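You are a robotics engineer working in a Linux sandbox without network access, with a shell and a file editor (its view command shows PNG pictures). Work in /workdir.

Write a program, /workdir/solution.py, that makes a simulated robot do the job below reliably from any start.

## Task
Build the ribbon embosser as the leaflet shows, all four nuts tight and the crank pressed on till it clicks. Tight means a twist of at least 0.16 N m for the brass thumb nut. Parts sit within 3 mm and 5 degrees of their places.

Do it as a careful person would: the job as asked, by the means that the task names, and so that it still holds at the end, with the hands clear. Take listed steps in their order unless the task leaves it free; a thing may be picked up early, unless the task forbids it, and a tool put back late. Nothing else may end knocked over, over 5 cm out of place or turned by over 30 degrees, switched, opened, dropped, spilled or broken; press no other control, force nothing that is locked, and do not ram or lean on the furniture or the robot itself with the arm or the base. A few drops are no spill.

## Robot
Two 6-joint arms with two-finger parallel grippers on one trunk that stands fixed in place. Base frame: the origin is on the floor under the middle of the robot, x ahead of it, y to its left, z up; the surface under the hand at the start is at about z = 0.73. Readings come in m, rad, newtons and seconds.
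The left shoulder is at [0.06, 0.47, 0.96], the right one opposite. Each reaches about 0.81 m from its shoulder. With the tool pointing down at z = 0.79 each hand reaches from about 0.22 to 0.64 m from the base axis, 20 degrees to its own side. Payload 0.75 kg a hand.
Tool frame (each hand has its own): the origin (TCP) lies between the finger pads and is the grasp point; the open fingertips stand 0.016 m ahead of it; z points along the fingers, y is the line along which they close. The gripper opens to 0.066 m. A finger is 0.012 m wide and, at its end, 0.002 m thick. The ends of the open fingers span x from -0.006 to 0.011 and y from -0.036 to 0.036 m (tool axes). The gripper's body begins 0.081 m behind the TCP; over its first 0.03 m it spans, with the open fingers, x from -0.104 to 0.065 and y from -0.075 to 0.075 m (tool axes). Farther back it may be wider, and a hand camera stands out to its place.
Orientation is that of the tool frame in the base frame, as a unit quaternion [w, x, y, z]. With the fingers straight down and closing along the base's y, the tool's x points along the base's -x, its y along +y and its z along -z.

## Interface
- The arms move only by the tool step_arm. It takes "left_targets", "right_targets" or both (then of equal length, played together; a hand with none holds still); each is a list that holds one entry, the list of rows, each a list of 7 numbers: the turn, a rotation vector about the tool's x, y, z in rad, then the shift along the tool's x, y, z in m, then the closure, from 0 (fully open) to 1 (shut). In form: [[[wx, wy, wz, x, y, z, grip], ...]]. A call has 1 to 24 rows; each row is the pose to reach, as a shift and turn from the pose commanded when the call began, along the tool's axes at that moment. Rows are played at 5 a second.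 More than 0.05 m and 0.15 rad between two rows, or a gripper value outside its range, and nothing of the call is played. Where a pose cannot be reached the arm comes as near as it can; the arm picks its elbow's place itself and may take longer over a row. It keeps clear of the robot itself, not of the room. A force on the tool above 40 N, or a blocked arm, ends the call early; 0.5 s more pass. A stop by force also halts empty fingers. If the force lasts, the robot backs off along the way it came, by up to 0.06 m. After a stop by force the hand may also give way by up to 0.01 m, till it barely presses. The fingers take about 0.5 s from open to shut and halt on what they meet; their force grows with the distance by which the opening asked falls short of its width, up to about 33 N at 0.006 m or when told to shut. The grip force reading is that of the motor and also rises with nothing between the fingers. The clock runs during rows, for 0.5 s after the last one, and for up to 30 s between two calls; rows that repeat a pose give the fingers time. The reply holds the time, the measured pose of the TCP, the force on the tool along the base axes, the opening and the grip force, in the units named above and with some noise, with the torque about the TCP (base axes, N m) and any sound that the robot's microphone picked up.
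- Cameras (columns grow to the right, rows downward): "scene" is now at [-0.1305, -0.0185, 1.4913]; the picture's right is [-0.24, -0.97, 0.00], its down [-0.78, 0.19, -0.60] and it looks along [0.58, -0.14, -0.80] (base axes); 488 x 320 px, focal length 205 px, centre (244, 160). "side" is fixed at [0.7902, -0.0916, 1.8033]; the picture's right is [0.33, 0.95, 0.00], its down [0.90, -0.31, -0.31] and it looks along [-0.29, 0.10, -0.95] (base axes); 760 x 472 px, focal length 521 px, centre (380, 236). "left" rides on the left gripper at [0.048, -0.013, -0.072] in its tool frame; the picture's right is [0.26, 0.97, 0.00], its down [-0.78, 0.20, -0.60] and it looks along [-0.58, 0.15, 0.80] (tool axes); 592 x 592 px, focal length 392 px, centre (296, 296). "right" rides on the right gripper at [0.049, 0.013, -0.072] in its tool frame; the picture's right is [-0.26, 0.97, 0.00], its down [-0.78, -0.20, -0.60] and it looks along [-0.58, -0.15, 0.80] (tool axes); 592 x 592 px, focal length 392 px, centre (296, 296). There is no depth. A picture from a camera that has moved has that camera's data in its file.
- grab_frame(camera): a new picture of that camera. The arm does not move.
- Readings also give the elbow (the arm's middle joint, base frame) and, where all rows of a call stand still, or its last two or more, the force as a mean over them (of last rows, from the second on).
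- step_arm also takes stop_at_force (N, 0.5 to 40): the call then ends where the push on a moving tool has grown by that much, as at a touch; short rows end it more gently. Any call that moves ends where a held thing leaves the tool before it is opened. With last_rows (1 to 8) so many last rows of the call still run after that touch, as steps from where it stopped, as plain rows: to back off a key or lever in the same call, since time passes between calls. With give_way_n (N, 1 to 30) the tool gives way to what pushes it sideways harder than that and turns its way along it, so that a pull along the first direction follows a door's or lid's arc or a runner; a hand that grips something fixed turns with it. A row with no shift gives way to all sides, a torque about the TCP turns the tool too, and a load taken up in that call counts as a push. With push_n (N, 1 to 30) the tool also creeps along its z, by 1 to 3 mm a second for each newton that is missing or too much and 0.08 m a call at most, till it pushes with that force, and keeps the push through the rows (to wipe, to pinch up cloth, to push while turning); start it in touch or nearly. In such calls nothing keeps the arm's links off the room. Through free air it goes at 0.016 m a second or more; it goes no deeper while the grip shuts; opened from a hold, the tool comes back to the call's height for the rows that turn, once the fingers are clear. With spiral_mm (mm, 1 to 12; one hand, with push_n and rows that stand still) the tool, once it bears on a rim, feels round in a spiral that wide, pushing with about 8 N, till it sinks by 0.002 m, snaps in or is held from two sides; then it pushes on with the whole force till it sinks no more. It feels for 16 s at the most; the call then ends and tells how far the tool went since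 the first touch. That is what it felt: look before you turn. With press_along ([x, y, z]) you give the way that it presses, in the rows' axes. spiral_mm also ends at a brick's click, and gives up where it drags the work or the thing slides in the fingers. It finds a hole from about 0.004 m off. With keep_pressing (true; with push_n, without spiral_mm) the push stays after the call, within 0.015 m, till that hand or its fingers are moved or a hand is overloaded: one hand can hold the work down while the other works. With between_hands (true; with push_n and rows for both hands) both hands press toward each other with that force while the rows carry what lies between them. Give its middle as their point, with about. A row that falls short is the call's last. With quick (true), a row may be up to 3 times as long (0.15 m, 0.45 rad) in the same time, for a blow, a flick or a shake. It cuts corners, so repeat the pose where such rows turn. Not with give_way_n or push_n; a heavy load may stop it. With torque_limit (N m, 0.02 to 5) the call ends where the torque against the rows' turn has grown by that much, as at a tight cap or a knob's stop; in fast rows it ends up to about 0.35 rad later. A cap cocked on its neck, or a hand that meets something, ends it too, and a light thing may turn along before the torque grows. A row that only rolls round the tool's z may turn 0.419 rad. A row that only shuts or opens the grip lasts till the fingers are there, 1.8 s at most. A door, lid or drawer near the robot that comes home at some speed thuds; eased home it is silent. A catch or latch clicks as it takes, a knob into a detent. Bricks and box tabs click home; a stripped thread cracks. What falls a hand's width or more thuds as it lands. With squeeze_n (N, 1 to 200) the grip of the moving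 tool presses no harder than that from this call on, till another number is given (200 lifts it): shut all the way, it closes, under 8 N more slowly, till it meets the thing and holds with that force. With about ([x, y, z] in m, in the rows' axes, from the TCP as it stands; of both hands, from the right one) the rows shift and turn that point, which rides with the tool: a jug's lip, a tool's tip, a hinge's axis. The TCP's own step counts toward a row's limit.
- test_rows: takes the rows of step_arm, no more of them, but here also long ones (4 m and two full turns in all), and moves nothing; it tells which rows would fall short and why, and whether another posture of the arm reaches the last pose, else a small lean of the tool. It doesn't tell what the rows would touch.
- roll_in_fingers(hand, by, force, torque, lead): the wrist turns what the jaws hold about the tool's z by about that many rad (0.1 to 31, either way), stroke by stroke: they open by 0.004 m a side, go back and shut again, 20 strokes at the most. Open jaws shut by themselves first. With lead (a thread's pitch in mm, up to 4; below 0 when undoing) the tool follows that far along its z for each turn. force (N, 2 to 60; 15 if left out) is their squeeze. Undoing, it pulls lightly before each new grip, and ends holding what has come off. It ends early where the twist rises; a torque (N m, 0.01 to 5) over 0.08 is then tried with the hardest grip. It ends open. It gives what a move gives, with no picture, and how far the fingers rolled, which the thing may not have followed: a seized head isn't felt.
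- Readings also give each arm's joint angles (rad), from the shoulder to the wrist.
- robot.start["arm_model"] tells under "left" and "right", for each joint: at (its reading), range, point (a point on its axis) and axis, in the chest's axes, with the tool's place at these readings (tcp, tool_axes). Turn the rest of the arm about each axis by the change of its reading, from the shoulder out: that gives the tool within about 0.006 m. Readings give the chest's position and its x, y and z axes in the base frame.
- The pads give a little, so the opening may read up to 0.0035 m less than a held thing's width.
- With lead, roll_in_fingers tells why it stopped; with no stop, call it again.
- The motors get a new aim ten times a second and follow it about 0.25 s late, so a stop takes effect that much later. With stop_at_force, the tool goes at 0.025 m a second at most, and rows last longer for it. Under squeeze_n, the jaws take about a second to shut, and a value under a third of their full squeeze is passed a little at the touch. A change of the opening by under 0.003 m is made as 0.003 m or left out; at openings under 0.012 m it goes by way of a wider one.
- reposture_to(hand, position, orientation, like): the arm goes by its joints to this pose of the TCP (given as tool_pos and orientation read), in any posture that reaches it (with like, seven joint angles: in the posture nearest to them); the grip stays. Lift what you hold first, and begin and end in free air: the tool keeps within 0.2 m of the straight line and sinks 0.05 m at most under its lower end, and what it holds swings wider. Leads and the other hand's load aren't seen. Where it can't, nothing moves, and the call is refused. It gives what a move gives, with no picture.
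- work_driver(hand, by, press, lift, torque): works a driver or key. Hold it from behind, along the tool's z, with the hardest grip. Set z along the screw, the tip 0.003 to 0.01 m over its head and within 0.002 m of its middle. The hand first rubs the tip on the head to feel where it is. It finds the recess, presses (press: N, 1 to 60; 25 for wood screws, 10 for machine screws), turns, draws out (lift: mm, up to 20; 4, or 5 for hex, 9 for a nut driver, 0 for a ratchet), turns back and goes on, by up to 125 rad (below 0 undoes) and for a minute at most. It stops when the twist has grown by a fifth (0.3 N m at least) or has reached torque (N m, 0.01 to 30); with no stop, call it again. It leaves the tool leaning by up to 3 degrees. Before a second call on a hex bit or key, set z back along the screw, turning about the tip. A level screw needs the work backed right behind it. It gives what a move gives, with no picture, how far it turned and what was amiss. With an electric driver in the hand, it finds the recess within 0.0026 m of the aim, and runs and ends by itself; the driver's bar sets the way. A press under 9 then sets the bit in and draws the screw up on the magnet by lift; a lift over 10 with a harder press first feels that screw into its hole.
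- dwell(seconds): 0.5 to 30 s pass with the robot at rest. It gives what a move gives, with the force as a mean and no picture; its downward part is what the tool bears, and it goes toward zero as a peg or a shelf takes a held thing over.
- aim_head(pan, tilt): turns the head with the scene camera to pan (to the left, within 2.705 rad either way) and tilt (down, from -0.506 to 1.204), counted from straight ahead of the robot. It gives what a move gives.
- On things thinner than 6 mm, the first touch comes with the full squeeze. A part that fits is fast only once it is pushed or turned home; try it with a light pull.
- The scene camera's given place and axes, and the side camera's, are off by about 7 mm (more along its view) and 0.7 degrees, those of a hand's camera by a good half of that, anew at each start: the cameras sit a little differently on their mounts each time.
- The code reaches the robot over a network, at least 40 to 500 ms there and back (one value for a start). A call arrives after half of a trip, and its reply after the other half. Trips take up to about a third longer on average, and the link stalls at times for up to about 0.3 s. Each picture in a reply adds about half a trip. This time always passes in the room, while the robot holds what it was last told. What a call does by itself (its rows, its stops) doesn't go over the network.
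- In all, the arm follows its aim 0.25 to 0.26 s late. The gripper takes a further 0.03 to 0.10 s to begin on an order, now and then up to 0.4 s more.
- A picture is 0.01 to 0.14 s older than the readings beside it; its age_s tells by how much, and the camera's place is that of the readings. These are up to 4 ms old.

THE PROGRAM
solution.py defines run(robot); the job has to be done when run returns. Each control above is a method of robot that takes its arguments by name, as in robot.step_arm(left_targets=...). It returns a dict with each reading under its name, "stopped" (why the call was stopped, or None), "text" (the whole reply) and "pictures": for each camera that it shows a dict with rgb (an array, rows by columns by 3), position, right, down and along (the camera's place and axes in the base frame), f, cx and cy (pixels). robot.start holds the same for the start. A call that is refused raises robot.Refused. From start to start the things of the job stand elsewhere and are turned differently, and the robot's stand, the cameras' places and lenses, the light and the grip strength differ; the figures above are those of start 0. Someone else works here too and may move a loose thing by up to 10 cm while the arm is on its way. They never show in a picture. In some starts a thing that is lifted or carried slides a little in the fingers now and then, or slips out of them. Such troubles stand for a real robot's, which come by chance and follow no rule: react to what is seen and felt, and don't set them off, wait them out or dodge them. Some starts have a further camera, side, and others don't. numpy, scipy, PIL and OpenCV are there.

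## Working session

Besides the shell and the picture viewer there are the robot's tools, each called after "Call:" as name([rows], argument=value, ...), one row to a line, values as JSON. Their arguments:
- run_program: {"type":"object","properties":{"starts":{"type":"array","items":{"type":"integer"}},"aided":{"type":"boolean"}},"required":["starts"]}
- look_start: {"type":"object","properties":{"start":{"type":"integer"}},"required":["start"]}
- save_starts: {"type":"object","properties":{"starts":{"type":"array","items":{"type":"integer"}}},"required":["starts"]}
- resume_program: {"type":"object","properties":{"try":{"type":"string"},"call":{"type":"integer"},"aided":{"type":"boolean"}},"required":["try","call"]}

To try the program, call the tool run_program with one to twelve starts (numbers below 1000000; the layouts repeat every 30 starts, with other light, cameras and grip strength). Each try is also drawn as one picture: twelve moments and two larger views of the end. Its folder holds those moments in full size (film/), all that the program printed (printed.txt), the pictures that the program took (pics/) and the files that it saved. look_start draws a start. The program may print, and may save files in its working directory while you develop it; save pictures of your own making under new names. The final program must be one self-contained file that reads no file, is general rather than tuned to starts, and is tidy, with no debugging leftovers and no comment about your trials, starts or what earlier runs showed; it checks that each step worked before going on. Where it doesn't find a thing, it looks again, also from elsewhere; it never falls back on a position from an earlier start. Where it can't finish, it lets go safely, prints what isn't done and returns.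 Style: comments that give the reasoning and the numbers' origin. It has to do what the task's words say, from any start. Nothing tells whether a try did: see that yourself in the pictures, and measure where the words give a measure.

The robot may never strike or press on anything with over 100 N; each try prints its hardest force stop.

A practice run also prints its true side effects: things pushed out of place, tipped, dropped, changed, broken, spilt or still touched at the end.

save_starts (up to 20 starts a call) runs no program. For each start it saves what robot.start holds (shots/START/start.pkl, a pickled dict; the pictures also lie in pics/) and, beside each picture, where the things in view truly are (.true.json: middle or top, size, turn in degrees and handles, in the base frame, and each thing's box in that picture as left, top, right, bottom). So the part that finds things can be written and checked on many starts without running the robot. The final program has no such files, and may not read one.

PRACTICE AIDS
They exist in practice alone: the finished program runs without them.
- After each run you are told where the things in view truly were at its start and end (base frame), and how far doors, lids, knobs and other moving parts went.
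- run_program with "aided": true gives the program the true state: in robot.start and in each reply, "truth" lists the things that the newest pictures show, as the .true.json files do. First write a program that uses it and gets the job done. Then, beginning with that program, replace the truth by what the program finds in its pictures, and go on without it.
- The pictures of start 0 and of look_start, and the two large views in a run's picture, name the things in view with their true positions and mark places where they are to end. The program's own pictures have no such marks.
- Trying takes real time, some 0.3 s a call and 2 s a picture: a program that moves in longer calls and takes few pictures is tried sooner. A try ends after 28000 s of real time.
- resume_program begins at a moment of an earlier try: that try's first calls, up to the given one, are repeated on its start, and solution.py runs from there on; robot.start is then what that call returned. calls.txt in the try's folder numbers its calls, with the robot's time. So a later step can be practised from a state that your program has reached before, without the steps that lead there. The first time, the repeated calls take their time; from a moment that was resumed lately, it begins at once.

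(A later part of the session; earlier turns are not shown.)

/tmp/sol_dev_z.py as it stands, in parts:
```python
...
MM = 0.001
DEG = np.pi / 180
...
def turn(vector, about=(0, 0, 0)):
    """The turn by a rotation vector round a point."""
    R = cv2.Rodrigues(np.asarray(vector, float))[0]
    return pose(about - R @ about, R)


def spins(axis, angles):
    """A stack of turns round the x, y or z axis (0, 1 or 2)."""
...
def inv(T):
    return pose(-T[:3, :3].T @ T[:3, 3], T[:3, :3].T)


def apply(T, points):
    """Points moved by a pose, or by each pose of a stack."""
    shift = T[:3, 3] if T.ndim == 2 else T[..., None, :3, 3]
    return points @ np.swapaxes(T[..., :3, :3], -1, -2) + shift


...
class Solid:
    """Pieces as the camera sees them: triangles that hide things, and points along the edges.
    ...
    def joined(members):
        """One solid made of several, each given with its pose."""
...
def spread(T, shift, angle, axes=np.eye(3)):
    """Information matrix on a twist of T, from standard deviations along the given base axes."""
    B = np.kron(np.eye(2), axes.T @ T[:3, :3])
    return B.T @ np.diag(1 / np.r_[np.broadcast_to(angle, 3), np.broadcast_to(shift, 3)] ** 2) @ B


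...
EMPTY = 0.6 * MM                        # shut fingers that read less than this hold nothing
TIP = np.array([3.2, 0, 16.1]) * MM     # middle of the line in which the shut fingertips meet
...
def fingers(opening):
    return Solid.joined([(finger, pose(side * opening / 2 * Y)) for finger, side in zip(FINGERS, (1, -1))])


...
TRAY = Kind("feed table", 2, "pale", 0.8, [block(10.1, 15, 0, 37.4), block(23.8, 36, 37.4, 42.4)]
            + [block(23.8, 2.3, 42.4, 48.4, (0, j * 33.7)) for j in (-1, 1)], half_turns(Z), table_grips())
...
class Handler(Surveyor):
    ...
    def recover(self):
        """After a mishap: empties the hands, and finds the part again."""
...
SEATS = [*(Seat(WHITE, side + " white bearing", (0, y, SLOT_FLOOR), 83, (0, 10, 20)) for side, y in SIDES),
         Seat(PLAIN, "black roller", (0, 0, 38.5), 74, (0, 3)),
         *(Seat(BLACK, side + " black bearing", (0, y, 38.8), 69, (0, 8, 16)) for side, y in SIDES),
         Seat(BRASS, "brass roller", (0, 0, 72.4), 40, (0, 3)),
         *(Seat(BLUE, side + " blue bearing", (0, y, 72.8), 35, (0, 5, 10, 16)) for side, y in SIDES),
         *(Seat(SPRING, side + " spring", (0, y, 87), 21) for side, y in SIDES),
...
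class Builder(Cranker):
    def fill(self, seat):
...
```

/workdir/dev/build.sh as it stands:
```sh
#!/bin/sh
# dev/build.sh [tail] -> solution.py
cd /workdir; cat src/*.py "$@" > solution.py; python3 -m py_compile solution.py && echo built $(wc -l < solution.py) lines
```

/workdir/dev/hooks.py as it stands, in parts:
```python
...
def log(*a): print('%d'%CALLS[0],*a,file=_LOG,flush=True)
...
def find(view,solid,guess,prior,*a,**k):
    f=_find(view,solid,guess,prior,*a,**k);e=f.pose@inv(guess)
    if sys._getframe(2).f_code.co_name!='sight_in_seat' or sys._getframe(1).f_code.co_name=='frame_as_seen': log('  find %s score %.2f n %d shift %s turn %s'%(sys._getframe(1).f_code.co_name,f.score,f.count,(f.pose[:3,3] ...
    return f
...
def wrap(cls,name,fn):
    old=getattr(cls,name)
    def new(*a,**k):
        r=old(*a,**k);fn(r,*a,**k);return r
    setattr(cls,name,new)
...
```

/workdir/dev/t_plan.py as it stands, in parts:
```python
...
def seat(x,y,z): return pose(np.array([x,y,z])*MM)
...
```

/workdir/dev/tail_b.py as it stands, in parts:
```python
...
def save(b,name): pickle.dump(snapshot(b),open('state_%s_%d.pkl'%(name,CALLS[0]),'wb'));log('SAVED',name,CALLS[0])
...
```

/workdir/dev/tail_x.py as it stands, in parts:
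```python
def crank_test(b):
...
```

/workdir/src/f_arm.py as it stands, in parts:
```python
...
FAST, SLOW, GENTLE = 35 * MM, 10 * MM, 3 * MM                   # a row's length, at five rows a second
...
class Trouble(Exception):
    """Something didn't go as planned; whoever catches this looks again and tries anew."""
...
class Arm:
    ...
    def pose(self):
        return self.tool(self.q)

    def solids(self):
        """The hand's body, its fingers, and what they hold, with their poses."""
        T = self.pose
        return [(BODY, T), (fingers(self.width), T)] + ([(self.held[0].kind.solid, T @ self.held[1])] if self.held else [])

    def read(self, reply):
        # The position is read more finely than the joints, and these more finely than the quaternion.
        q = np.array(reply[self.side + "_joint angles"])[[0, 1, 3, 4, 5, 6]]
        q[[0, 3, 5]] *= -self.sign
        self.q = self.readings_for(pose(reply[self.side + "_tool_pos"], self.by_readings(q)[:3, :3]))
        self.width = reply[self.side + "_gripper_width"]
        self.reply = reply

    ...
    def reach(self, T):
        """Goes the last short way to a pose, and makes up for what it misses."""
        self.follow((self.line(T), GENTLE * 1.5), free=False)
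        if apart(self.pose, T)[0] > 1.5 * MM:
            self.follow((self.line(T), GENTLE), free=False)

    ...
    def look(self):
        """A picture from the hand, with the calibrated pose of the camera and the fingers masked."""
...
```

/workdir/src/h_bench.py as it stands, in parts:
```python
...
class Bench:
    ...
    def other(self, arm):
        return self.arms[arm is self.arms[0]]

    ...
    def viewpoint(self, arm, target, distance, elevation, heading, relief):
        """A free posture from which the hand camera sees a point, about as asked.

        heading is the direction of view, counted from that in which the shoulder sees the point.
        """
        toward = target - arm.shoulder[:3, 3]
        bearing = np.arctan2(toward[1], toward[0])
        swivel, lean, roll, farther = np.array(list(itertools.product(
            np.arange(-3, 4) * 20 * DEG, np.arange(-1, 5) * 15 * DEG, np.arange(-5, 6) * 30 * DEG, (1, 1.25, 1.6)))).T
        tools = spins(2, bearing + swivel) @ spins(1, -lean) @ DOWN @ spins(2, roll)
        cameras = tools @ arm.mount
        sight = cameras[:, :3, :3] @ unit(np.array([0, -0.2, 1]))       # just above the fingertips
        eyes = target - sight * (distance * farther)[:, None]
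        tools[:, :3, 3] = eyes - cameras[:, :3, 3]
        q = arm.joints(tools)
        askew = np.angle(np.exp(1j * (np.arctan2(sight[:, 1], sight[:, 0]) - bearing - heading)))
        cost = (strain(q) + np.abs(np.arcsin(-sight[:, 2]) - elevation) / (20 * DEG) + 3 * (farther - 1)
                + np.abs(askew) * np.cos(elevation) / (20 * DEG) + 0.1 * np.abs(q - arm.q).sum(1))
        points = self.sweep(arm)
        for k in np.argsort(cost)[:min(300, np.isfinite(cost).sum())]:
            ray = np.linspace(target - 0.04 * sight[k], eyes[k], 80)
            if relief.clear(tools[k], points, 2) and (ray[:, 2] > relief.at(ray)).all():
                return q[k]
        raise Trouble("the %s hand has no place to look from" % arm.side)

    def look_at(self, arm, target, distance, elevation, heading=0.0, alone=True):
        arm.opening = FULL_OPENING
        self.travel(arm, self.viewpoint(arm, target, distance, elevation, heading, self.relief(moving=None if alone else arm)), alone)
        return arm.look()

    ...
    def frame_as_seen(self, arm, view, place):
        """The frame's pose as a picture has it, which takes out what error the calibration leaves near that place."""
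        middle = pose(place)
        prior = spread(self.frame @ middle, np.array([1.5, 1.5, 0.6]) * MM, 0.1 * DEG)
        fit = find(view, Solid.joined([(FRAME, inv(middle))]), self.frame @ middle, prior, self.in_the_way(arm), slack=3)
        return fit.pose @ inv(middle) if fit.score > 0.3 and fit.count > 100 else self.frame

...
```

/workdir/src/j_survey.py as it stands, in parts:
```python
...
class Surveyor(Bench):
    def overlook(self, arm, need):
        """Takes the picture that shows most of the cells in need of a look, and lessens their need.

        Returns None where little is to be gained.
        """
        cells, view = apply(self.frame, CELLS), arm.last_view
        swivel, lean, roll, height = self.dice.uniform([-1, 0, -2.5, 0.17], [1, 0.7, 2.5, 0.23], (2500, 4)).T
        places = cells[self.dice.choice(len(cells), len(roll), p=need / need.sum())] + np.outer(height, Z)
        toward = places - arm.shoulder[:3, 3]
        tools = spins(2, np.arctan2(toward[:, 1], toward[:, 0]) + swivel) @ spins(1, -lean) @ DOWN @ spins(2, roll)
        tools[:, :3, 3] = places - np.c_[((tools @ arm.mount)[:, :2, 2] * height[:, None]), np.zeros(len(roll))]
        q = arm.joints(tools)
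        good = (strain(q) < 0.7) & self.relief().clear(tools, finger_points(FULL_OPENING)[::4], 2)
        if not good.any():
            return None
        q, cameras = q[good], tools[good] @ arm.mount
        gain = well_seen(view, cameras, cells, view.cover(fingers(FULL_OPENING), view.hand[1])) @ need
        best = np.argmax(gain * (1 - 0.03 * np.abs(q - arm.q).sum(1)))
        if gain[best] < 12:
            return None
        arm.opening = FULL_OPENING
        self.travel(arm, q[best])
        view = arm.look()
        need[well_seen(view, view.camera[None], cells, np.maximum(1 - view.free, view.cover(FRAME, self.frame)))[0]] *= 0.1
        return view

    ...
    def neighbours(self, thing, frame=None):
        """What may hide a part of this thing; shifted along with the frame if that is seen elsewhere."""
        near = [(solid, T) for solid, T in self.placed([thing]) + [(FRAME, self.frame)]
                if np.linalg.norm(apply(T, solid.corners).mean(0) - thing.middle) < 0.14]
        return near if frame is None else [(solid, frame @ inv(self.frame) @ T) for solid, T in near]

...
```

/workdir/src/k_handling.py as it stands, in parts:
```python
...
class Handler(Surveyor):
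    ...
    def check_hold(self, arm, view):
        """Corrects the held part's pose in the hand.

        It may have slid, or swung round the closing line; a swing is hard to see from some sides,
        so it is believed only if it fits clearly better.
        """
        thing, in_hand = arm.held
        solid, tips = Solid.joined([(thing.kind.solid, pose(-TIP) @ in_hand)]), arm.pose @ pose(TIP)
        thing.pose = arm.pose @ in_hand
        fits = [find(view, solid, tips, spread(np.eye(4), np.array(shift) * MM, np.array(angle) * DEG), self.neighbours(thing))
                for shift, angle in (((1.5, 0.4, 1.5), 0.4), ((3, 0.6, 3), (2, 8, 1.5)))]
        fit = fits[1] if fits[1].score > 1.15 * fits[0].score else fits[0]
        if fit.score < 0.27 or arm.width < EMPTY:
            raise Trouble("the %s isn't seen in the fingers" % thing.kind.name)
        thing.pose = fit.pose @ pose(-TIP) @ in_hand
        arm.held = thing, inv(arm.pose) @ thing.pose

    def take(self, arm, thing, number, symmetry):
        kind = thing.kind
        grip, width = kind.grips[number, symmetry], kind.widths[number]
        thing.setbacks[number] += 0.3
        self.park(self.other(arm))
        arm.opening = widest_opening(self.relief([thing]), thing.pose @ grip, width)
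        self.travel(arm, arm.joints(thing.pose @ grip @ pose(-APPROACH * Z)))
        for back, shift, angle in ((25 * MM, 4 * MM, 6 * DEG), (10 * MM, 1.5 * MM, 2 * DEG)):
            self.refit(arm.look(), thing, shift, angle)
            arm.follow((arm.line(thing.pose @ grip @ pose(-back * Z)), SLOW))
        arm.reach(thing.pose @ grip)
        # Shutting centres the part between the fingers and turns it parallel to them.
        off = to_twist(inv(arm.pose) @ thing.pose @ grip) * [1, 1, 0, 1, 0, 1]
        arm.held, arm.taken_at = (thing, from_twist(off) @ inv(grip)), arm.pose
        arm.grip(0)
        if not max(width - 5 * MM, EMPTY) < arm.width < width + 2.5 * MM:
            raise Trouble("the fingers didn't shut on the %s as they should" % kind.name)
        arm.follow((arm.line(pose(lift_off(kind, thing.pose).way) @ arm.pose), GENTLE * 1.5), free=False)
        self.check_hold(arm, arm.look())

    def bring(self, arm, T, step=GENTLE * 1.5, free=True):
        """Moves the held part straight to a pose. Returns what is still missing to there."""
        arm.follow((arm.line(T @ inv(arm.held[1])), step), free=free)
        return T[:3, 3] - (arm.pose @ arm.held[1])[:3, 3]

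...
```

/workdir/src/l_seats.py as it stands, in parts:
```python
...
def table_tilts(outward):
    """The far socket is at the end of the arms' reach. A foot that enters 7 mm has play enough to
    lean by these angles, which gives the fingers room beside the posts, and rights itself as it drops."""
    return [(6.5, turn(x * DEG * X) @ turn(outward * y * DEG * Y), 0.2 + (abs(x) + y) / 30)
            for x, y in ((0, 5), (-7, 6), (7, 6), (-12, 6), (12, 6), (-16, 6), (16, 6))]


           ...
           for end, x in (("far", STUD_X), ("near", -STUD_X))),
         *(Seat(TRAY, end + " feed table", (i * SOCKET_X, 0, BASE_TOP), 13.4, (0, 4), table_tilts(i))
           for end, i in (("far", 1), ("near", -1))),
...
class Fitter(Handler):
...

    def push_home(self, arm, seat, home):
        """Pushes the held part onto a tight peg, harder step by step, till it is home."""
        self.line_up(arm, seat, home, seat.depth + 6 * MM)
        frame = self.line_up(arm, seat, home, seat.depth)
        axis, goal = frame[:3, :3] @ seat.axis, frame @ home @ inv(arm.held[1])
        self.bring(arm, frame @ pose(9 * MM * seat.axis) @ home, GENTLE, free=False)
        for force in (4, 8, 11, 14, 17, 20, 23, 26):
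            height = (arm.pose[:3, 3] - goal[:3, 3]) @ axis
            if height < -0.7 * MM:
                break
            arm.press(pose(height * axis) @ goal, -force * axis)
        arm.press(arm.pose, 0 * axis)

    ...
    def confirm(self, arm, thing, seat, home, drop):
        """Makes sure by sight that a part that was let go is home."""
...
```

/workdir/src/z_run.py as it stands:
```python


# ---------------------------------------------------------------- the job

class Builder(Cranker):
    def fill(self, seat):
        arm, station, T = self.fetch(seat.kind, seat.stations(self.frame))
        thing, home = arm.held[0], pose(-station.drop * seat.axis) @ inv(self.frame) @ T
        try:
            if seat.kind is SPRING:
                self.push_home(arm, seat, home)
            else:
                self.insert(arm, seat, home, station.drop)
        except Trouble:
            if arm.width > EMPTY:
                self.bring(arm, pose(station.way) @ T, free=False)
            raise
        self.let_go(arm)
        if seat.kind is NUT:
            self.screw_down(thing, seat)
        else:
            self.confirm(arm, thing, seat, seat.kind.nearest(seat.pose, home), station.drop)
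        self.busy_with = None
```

```bash
cd /workdir; cat dev/hooks.py dev/tail_b.py dev/tail_x.py dev/resume.txt dev/lg.sh dev/sv.py dev/smoke.py; ls runs | tail -20
```

```text
# ---- development hooks
import pickle,time,sys
np.set_printoptions(precision=2,suppress=True,linewidth=200)
_LOG=open('log.txt','w');_B=[None]
def log(*a): print('%d'%CALLS[0],*a,file=_LOG,flush=True)
CALLS=[0]
class Counting:
    def __init__(s,r): s.r=r;s.start=r.start;s.Refused=r.Refused;s.last=r.start;s.truth=r.start.get('truth')
    def __getattr__(s,n):
        f=getattr(s.r,n)
        def g(**k):
            r=f(**k);CALLS[0]+=1
            if 'clock' in r and 'left_tool_pos' in r: s.last=r
            if r.get('truth'): s.truth=r['truth']
            t=r.get('text','')
            extra=[l for l in t.split('\n') if l and 'joints allow a turn' not in l and not l.startswith(('clock','left_','right_','chest','head','picture'))]
            if (extra or r.get('stopped')) and n!='grab_frame': log('  TEXT',n,r.get('stopped'),extra)
            return r
        return g
def snapshot(b):
    K={id(v):k for k,v in globals().items() if isinstance(v,Kind)}
    return dict(frame=b.frame,things=[dict(t.__dict__,kind=K[id(t.kind)],views=[],guesses=[]) for t in b.things],
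        arms=[{k:(v if k!='held' or v is None else (b.things.index(v[0]),v[1])) for k,v in a.__dict__.items() if k not in('robot','reply','last_view')} for a in b.arms],
        sightings=[(b.arms.index(s[0]),)+s[1:] for s in b.sightings],extra={k:v for k,v in b.__dict__.items() if k not in('frame','things','arms','sightings','robot','busy_with')})
def restore(b,d):
    b.frame=d['frame'];b.things=[];b.__dict__.update(d['extra'])
    for t in d['things']:
        k=globals()[t['kind']];n=Thing(k,None);n.__dict__.update(t,kind=k,setbacks=n.setbacks);b.things.append(n)
    for a,s in zip(b.arms,d['arms']):
        a.__dict__.update(s);a.origin=s.get('origin',a.command)
        if a.held: a.held=(b.things[a.held[0]],a.held[1])
    b.sightings=[(b.arms[s[0]],)+s[1:] for s in d['sightings']]
_look=Arm.look
def look(s):
    v=_look(s);b=_B[0]
    pickle.dump(dict(pic=dict(rgb=cv2.imencode('.png',v.rgb.astype(np.uint8))[1],f=v.f,cx=v.centre[0]+.5,cy=v.centre[1]+.5,position=v.given[:3,3],right=v.given[:3,0],down=v.given[:3,1],along=v.given[:3,2]),call=CALLS[0],side=s.side,camera=v.camera,given=v.given,q=v.q,width=s.width,tool=s.pose,truth=s.robot.truth,state=snapshot(b)),open('view%04d.pkl'%CALLS[0],'wb'))
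    return v
Arm.look=look
_find=find
def find(view,solid,guess,prior,*a,**k):
    f=_find(view,solid,guess,prior,*a,**k);e=f.pose@inv(guess)
    if sys._getframe(2).f_code.co_name!='sight_in_seat' or sys._getframe(1).f_code.co_name=='frame_as_seen': log('  find %s score %.2f n %d shift %s turn %s'%(sys._getframe(1).f_code.co_name,f.score,f.count,(f.pose[:3,3]-guess[:3,3])*1e3,to_twist(e)[:3]/DEG))
    return f
_grip=Arm.grip
def grip(s,o,**k):
    _grip(s,o,**k)
    if o==0: log('  grip width %.1f force %.1f'%(s.width*1e3,s.reply[s.side+'_finger_force']),'miss',s.pose[:3,:3].T@(s.tool(s.aim)[:3,3]-s.pose[:3,3])*1e3,'lean %.0f'%(np.arccos(-s.pose[2,2])/DEG))
Arm.grip=grip
def tr(b,name):
    return [(t['centre'],t['yaw'],t['tilt']) for t in b.robot.truth if name in t['name']]
def wrench(a): return np.r_[a.reply[a.side+'_contact_force']],np.r_[a.reply[a.side+'_wrist_torque']]
_play=Arm.play;_DUMP=open('plays.pkl','wb')
def play(s,c,**k):
    r=False
    try: _play(s,c,**k);r=True
    finally: pickle.dump(dict(call=CALLS[0],side=s.side,command=s.command,aim=s.aim,q=s.q,push=s.push,wrench=np.r_[wrench(s)],width=s.width,held=s.held is not None,ok=r),_DUMP);_DUMP.flush()
    if 'torque_limit' in k: log('   stroke',k['torque_limit'],'tip',apply(inv(_B[0].frame)@s.pose,TIP)*1e3,'w %.1f'%(s.width*1e3),*wrench(s))
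Arm.play=play

def wrap(cls,name,fn):
    old=getattr(cls,name)
    def new(*a,**k):
        r=old(*a,**k);fn(r,*a,**k);return r
    setattr(cls,name,new)
def held_at(b,a):
    P=inv(b.frame)@a.pose@a.held[1];return P[:3,3]*1e3
wrap(Handler,'bring',lambda r,b,a,T,step=0,free=True: free or log('   bring',held_at(b,a),'miss',r*1e3,wrench(a)[0]))
wrap(Arm,'press',lambda r,a,T,f,*t: log('   press',np.round(f,1),'tip',apply(inv(_B[0].frame)@a.pose,TIP)*1e3,'w %.1f'%(a.width*1e3),*wrench(a)))
def _chosen(r,b,kind,goals):
    t,a,n,sy,st=r;log('PLAN',kind.name,apply(inv(b.frame),t.middle)*1e3,a.side,'grip',n,'goal %d'%goals.index(st) if st in goals else apply(inv(b.frame),st.pose[:3,3])*1e3)
wrap(Handler,'choose',_chosen)
wrap(Handler,'fetch',lambda r,b,k,g: log('FETCHED goal',g.index(r[1]),'drop',r[1].drop*1e3,'q',r[0].joints(r[2]@inv(r[0].held[1]))))
def _sis(f,b,a,v,t,seat,home,hi):
    e=f.pose@inv(home);log(' HOME? %.2f n %d'%(f.score,f.count),(apply(f.pose,t.kind.middle)-apply(home,t.kind.middle))*1e3,to_twist(e)[:3]/DEG)
wrap(Fitter,'sight_in_seat',_sis)
wrap(NutRunner,'gauge',lambda r,b,*a: log(' GAUGE %.1f'%(r[0]*1e3),r[1]*1e3,[(t['centre'],t['yaw']) for t in (b.robot.truth or []) if 'nut' in t['name'] and np.linalg.norm(t['centre']-apply(b.frame,a[2].pose[:3,3]))<0.025]))
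_bs=best_stroke
def best_stroke(*a):
    r=_bs(*a);log('STROKE',r[0].side,'lean %.0f arc %d'%(np.arccos(-r[1][0][2,2])/DEG,5*len(r[1])-5),r[0].joints(r[1][[0,-1]]).ravel());return r
def _surv(r,b,near=None): log('SURVEY',len(b.things),[(t.kind.name[:7],*(apply(inv(b.frame),t.middle)*1e3).round().astype(int).tolist(),round(float(t.votes))) for t in b.loose() if near is None or np.linalg.norm((t.middle-near)[:2])<0.13])
wrap(Surveyor,'survey',_surv)
_T=Trouble.__init__
def _ti(s,m): Exception.__init__(s,m);log('TROUBLE',m)
Trouble.__init__=_ti

KT={'white lower bearing':WHITE,'black middle bearing':BLACK,'blue upper bearing':BLUE,'red buffer spring':SPRING,'bridge bar':BAR,'feed table':TRAY,'black plain roller':PLAIN,'brass pattern roller':BRASS,'brass thumb nut':NUT}
def from_truth(b,tr):
    c=[t for t in tr if t['name']=='black plain roller']
    for t in tr:
        k=KT.get(t['name'])
        if k is None: continue
        c=np.array(t['centre']);yaw=t['yaw']*DEG+(np.pi/2 if k in(WHITE,BLACK,BLUE,TRAY,BAR) else 0)
        T=pose(c) if k is PLAIN else pose(c+[0,.011,0]) if k is BRASS else pose([c[0],c[1],t['foot_top_z'][0]])@turn(yaw*Z)
        n=Thing(k,T)
        if all(np.linalg.norm(o.middle-n.middle)>0.012 for o in b.things): b.things.append(n)
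def save(b,name): pickle.dump(snapshot(b),open('state_%s_%d.pkl'%(name,CALLS[0]),'wb'));log('SAVED',name,CALLS[0])
def begin(robot,cls):
    c=Counting(robot)
    if 'left' in robot.start.get('pictures',{}) and 'right' in robot.start['pictures'] and robot.start.get('clock',9)<1:
        b=_B[0]=cls(c);return b,False
    c.start=pickle.load(open('/workdir/shots/24/start.pkl','rb'));b=_B[0]=cls(c)
    f=open('/workdir/dev/resume.txt').read().strip()
    restore(b,pickle.load(open(f,'rb')));CALLS[0]=int(f.split('_')[-1][:-4]);return b,True
def crank_test(b):
    seat=SEATS[-1]
    arm,station,T=b.fetch(CRANK,seat.stations(b.frame));home=inv(b.frame)@T;thing=arm.held[0]
    b.line_up(arm,seat,home,seat.depth+8*MM);frame=b.line_up(arm,seat,home,seat.depth+4*MM)
    for h in (2,-1,-4,-8): b.bring(arm,frame@pose((seat.depth+h*MM)*seat.axis)@home,GENTLE,free=False)
    b.check_hold(arm,arm.look())
    axis,goal=frame[:3,:3]@seat.axis,frame@home@inv(arm.held[1])
    for force in (3,6,9,12,15):
        h=(arm.pose[:3,3]-goal[:3,3])@axis;log('height',h*1e3)
        arm.press(pose(h*axis)@goal,-force*axis)
    arm.look()
    arm.press(arm.pose,0*axis);b.let_go(arm);b.robot.dwell(seconds=2);arm.look()
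    b.look_at(arm,apply(b.frame,seat.pose[:3,3]),0.15,45*DEG,-0.7)
def run(robot):
    b,resumed=begin(robot,Builder)
    for a in b.arms: a.look()
    b.things=[t for t in b.things if t.seat is not None]
    for t in pickle.load(open('/workdir/runs/024_start24/state_surveyed_383.pkl','rb'))['things']:
        if t['seat'] is None: b.things.append(Thing(globals()[t['kind']],t['pose']));b.things[-1].votes=3
    far=SEATS[16];far.releases=far.releases[-1:]
    def hard():
        for t in b.loose(TRAY): t.setbacks[:]=3;t.setbacks[[378,544,405]]=0
        try: b.fill(far)
        finally:
            for t in b.loose(TRAY): t.setbacks[:]=0
    for job in (hard,lambda:b.fill(SEATS[17]),lambda:crank_test(b)):
        try: job()
        except Trouble as e:
            print('TROUBLE',e);b.recover()
/workdir/runs/021_start24/state_s12_349.pkl
#!/bin/sh
# dev/lg.sh RUN [grep -v pattern]
sed 's/shift/s/; s/turn/t/; s/score/sc/; s/  */ /g; s/find //; s/<genexpr>/frame/' /workdir/runs/$1*/log.txt | grep -Ev "${2:-zzzz}" | cut -c1-${3:-120}
# sv.py RUN call call ... : overlays of the state at those looks
import sys;sys.path.insert(0,'/workdir/dev')
from util import *
globals().update(load('z'))
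run=sys.argv[1];size=int(os.environ.get('S',400));T=[]
d=glob.glob('/workdir/runs/%s*'%run)[0]
allv=sorted(int(f[-8:-4]) for f in glob.glob(d+'/view*.pkl'))
calls=[]
for a in sys.argv[2:]:
    if '-' in a: lo,hi=map(int,a.split('-'));calls+=[c for c in allv if lo<=c<=hi]
    else: calls.append(max(c for c in allv if c<=int(a)))
for c in calls:
    v=loadview(d,c);items=[]
    if not os.environ.get('BARE'):
        if v.held: items.append((v.held[0].solid,v.held[1]))
        h=v.arm['held'][0] if v.arm['held'] else -1
        items+=[(t['kind'].solid,t['pose']) for k,t in enumerate(v.things) if t['seat'] is None and k!=h]
    z=int(os.environ.get('Z',0))
    crop=None if not z else (296-z,230-z,296+z,230+z)
    T.append(label(overlay(v,items,size=size,crop=crop,flip=bool(os.environ.get('F'))),'%d %s'%(c,v.d['side'][0])))
grid(T,min(len(T),int(os.environ.get('C',1600//size))))
# runs solution.py's run() up to the first robot call
import runpy,os,sys,traceback
os.makedirs('/tmp/smoke',exist_ok=True);os.chdir('/tmp/smoke')
class Done(BaseException): pass
class R:
    start={};Refused=KeyError
    def __getattr__(s,n):
        def f(**k): raise Done(n)
        return f
try: runpy.run_path('/workdir/solution.py')['run'](R())
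except Done as e: print('smoke ok',e)
013_start27
014_start24
015_start24
016_start24
017_start24
018_start24
019_start24
020_start24
021_start24
022_start24
023_start103
023_start137
023_start170
023_start206
023_start238
023_start249
023_start35
023_start66
024_start24
025_start24
```

```bash
cd /workdir; python3 - <<'EOF'
import re
p='src/k_handling.py';s=open(p).read()
old=s[s.index("        fit = fits[1] if fits[1].score"):s.index("    def take(")]
new='''        fit = fits[1] if fits[1].score > 1.15 * fits[0].score else fits[0]
        in_sight = fit.count >= 40          # the frame's posts may hide nearly all of it
        if (in_sight and fit.score < 0.27) or arm.width < EMPTY:
            raise Trouble("the %s isn't seen in the fingers" % thing.kind.name)
        if in_sight:
            thing.pose = fit.pose @ pose(-TIP) @ in_hand
            arm.held = thing, inv(arm.pose) @ thing.pose

'''
s=s.replace(old,new);open(p,'w').write(s)
p='src/l_seats.py';s=open(p).read()
s=s.replace('''    """The far socket is at the end of the arms' reach. A foot that enters 7 mm has play enough to
    lean by these angles, which gives the fingers room beside the posts, and rights itself as it drops."""
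    return [(6.5, turn(x * DEG * X) @ turn(outward * y * DEG * Y), 0.2 + (abs(x) + y) / 30)
            for x, y in ((0, 5), (-7, 6), (7, 6), (-12, 6), (12, 6), (-16, 6), (16, 6))]''','''    """A foot that enters 7 mm has play enough to lean by these angles, and rights itself as it drops.
    Leaning, it finds the socket corner first, and gives the fingers room at the end of their reach."""
    return [(6.5, turn(x * DEG * X) @ turn(outward * 6 * DEG * Y), abs(x) / 25) for x in (-6, 6, -11, 11, -16, 16)]''')
s=s.replace("13.4, (0, 4), table_tilts(i))","13.4, (), table_tilts(i))")
s=s.replace('''    def push_home(self''','''    def watch(self, watcher, arm, seat):
        """Corrects the held part's pose by the other hand's picture. Returns its pose in the frame."""
        thing, in_hand = arm.held
        view = watcher.look()
        frame = self.frame_as_seen(watcher, view, seat.pose[:3, 3] + seat.depth * seat.axis)
        thing.pose, tool = arm.pose @ in_hand, frame @ inv(self.frame) @ arm.pose
        middle, others = pose(thing.kind.middle), self.neighbours(thing, frame) + [(fingers(arm.width), tool)]
        solid, guess = Solid.joined([(thing.kind.solid, inv(middle))]), tool @ in_hand @ middle
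        fit = max((find(view, solid, guess, spread(guess, shift, angle), others, worth=100)
                   for shift, angle in ((1.2 * MM, 1.5 * DEG), (3 * MM, 5 * DEG))), key=lambda fit: fit.score)
        if fit.score < 0.3 or fit.count < 80:
            raise Trouble("the %s isn't seen from the other side" % thing.kind.name)
        T = inv(frame) @ fit.pose @ inv(middle)
        arm.held = thing, inv(arm.pose) @ self.frame @ T
        return T

    def plant(self, arm, seat, home, drop):
        """Sets a feed table's foot into its socket, guided by the other hand, for the plate hides the foot.

        The leaning foot comes down off centre, so that its lowest corner is sure to get in, and
        then slides into that corner of the socket.
        """
        watcher = self.other(arm)
        self.look_at(watcher, apply(self.frame, seat.pose[:3, 3] + 30 * MM * Z), 0.17, 35 * DEG,
                     -watcher.sign * 90 * DEG - watcher.bearing(self.frame[:3, 3]), alone=False)
        lean = home[:3, 2] * [1, 1, 0]
        corner, touch = np.sign(lean), seat.depth + np.abs(lean) @ [10 * MM, 15 * MM, 0]

        def move(aside, height):
            self.bring(arm, self.frame @ pose(aside * MM * corner + height * Z) @ home, GENTLE, free=height > touch)

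        for away in (1.2, 2.0, 0.5, 2.8, 1.2):
            for height in (touch + 6 * MM, touch + 3 * MM):
                self.watch(watcher, arm, seat)
                move(-away, height)
            move(-away, touch - 3.5 * MM)
            move(0.3, seat.depth - 3 * MM)
            move(-0.5, drop - 0.5 * MM)
            off = self.watch(watcher, arm, seat)[:3, 3] - home[:3, 3]
            if off[2] < seat.depth - 4 * MM and np.abs(off[:2]).max() < 3 * MM:
                return
            move(0, touch + 7 * MM)
        raise Trouble("the %s doesn't go in" % seat.name)

    def push_home(self''')
open(p,'w').write(s)
p='src/f_arm.py';s=open(p).read()
s=s.replace('''    def solids(self):''','''    def bearing(self, point):
        """The direction in which the shoulder sees a point."""
        toward = point - self.shoulder[:3, 3]
        return np.arctan2(toward[..., 1], toward[..., 0])

    def solids(self):''')
open(p,'w').write(s)
p='src/h_bench.py';s=open(p).read()
s=s.replace('''        toward = target - arm.shoulder[:3, 3]
        bearing = np.arctan2(toward[1], toward[0])
''','''        bearing = arm.bearing(target)
''')
open(p,'w').write(s)
p='src/j_survey.py';s=open(p).read()
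s=s.replace('''        toward = places - arm.shoulder[:3, 3]
        tools = spins(2, np.arctan2(toward[:, 1], toward[:, 0]) + swivel)''','''        tools = spins(2, arm.bearing(places) + swivel)''')
open(p,'w').write(s)
p='src/z_run.py';s=open(p).read()
s=s.replace('''                self.push_home(arm, seat, home)
''','''                self.push_home(arm, seat, home)
            elif seat.kind is TRAY:
                self.plant(arm, seat, home, station.drop)
''')
s=s.replace("self.confirm(arm, thing, seat,","self.confirm(self.other(arm) if seat.kind is TRAY else arm, thing, seat,")
open(p,'w').write(s)
p='dev/hooks.py';s=open(p).read()
s+='''wrap(Fitter,'watch',lambda T,b,w,a,seat: log(' WATCH',(T[:3,3]-seat.pose[:3,3])*1e3,'lean',np.arcsin(T[:2,2])/DEG,'yaw %.1f'%(np.arcsin(T[0,1])/DEG)))
'''
open(p,'w').write(s)
EOF
cat dev/t_all.py; dev/build.sh; export OMP_NUM_THREADS=1; (timeout 500 python3 dev/t_all.py 0 103 > /tmp/ta1.txt 2>&1 &  timeout 500 python3 dev/t_all.py 35 170 >/tmp/ta2.txt 2>&1; wait); grep -i -E "table|crank|Error" /tmp/ta1.txt /tmp/ta2.txt | cut -c1-200
```

```text
# offline planning of all seats from surveyed poses
import sys;sys.path.insert(0,'/workdir/dev')
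from util import *
globals().update(load('z'))
class R: pass
def mk(n):
    r=R();r.start=pickle.load(open('/workdir/shots/%d/start.pkl'%(n%30),'rb'));b=Builder(r)
    b.frame,th=pickle.load(open('/workdir/dev/found%d.pkl'%n,'rb'));b.things=[Thing(KINDS[k],T) for k,T in th];return b
if __name__=='__main__':
  for n in map(int,sys.argv[1:]):
    b=mk(n);out=[];t0=time.time()
    for seat in SEATS:
        goals=seat.stations(b.frame);s=seat.kind.name[:3]+':'
        for hop in range(5):
            try: t,a,g,sy,st=b.choose(seat.kind,goals)
            except Trouble: s+='FAIL';t=b.loose(seat.kind)[0] if b.loose(seat.kind) else None;break
            tool=t.pose@t.kind.grips[g,sy];s+='%s%d'%(a.side[0].upper(),np.arccos(min(1,-tool[2,2]))/DEG)
            if st in goals: s+='g%d'%goals.index(st) if goals.index(st) else '';break
            a.held=t,inv(t.kind.grips[g,sy]);a.width=t.kind.widths[g];t.pose=destination(a,b.relief(),[st])[1];a.held=None;s+='>'
        if t: t.seat=seat.pose
        if seat.kind is NUT and t:
            a,tools=best_stroke(b.arms,b.relief([t]),b.frame@seat.pose);s+='[%s%.0f/%d]'%(a.side[0],np.arccos(-tools[0][2,2])/DEG,5*len(tools)-5)
        out.append(s)
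    print(n,(b.frame[:2,3]*1e3).round(),'%.0fs'%(time.time()-t0),' '.join(out),flush=True)
built 2013 lines
```

```bash
cat /tmp/ta1.txt /tmp/ta2.txt | cut -c1-500
```

```text
0 [562.  -3.] 18s whi:L40g1 whi:L0>R50 bla:L12g1 bla:L29 bla:L50>R29 bra:L24 blu:L30g2 blu:L25>R29g2 red:L29 red:R29 bri:R14>L30 bri:R30 thu:L30[l40/100] thu:R39[l30/120] thu:R29[r40/100] thu:R19[r30/120] fee:R45g5 fee:R62 cra:R14g10
103 [560. -46.] 33s whi:L39 whi:R20g2 bla:L7>R12g1 bla:L26>L40 bla:L39>R19 bra:L24g1 blu:L39g2 blu:L30>R19g1 red:L39 red:L40>R19 bri:R0>L40 bri:L0>R19 thu:L40[l40/60] thu:R29[l40/100] thu:R20[r40/120] thu:R11[r20/140] fee:R44g3 fee:R48g1 cra:R14g10
35 [457.  -4.] 11s whi:L9g2 whi:R9g2 bla:L12 bla:L9 bla:L50>R0 bra:L7 blu:L9g1 blu:R0g1 red:L9 red:R0 bri:L0 bri:R0 thu:R29[l20/140] thu:R29[l0/140] thu:R9[r10/140] thu:R6>R0[r0/140] fee:R42 fee:R50g1 cra:R9g11
170 [514. -47.] 23s whi:L50 whi:R10g2 bla:L12g1 bla:R40 bla:L41>R9 bra:L21 blu:L29g2 blu:R9g1 red:L30 red:L40>R9 bri:L29 bri:R9 thu:L30[l40/100] thu:R19[l30/120] thu:R10[r20/140] thu:R20[r0/140] fee:R50g1 fee:R50g1 cra:R14g10
```

```bash
cd /workdir; python3 - <<'EOF'
p='dev/tail_x.py';s=open(p).read()
s=s.replace("for job in (hard,lambda:b.fill(SEATS[17]),lambda:crank_test(b)):","for job in (lambda:b.fill(SEATS[12]),hard,lambda:b.fill(SEATS[17]),lambda:crank_test(b)):")
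s=s.replace("            print('TROUBLE',e);b.recover()","            print('TROUBLE',e);b.recover()\n        save(b,'job')")
open(p,'w').write(s)
EOF
dev/build.sh dev/hooks.py dev/tail_b.py dev/tail_x.py; python3 dev/smoke.py
```

```text
built 2148 lines
smoke ok grab_frame
```

Call:
resume_program(try="021_start24", call=349, aided=true)

```text
start 24: the program ran to its end; ended at 1846 s after 355 calls; force stops 0; side effects: none; picture: runs/026_start24/film.png
truly, at the start (base frame, m): white lower bearing middle [0.294, 0.126, 0.746], turned -74.0 degrees; black middle bearing middle [0.361, -0.049, 0.756], turned 104.0 degrees; blue upper bearing middle [0.346, 0.025, 0.752], turned -138.0 degrees; red buffer spring middle [0.407, 0.151, 0.749], turned 23.0 degrees; bridge bar middle [0.312, -0.095, 0.744], turned -90.0 degrees; feed table middle [0.547, -0.205, 0.764], turned -90.0 degrees; white lower bearing middle [0.395, 0.269, 0.746], turned -162.0 degrees; black middle bearing middle [0.367, 0.19, 0.756], turned -18.0 degrees; blue upper bearing middle [0.303, 0.17, 0.752], turned -4.0 degrees; red buffer spring middle [0.274, -0.263, 0.749], turned -119.0 degrees; bridge bar middle [0.403, -0.184, 0.744], turned 157.0 degrees; feed table middle [0.591, -0.332, 0.764], turned -122.0 degrees; black plain roller middle [0.451, 0.162, 0.756], turned 0.0 degrees; brass pattern roller middle [0.536, 0.151, 0.756], turned 0.0 degrees; brass thumb nut middle [0.273, -0.189, 0.745], turned -67.0 degrees; brass thumb nut middle [0.361, -0.357, 0.745], turned 115.0 degrees
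truly, at the end (base frame, m): white lower bearing middle [0.458, -0.111, 0.772], turned 89.0 degrees; black middle bearing middle [0.458, -0.112, 0.796], turned 90.0 degrees; blue upper bearing middle [0.458, 0.012, 0.826], turned -90.0 degrees; red buffer spring middle [0.458, 0.012, 0.837], turned 179.0 degrees; bridge bar middle [0.457, -0.111, 0.853], turned 91.0 degrees; feed table middle [0.547, -0.2, 0.764], turned -89.0 degrees; white lower bearing middle [0.458, 0.012, 0.772], turned -91.0 degrees; black middle bearing middle [0.458, 0.012, 0.796], turned 90.0 degrees; blue upper bearing middle [0.458, -0.112, 0.826], turned -91.0 degrees; red buffer spring middle [0.457, -0.112, 0.837], turned -68.0 degrees; bridge bar middle [0.459, 0.013, 0.853], turned 90.0 degrees; feed table middle [0.593, -0.33, 0.764], turned -120.0 degrees; black plain roller middle [0.458, -0.049, 0.778], turned 0.0 degrees; brass pattern roller middle [0.458, -0.06, 0.812], turned 0.0 degrees; brass thumb nut middle [0.273, -0.189, 0.745], turned -67.0 degrees; brass thumb nut middle [0.361, -0.357, 0.745], turned 115.0 degrees
TROUBLE the feed table sits too far askew in the fingers
TROUBLE a straight move would leave the right arm's reach
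```

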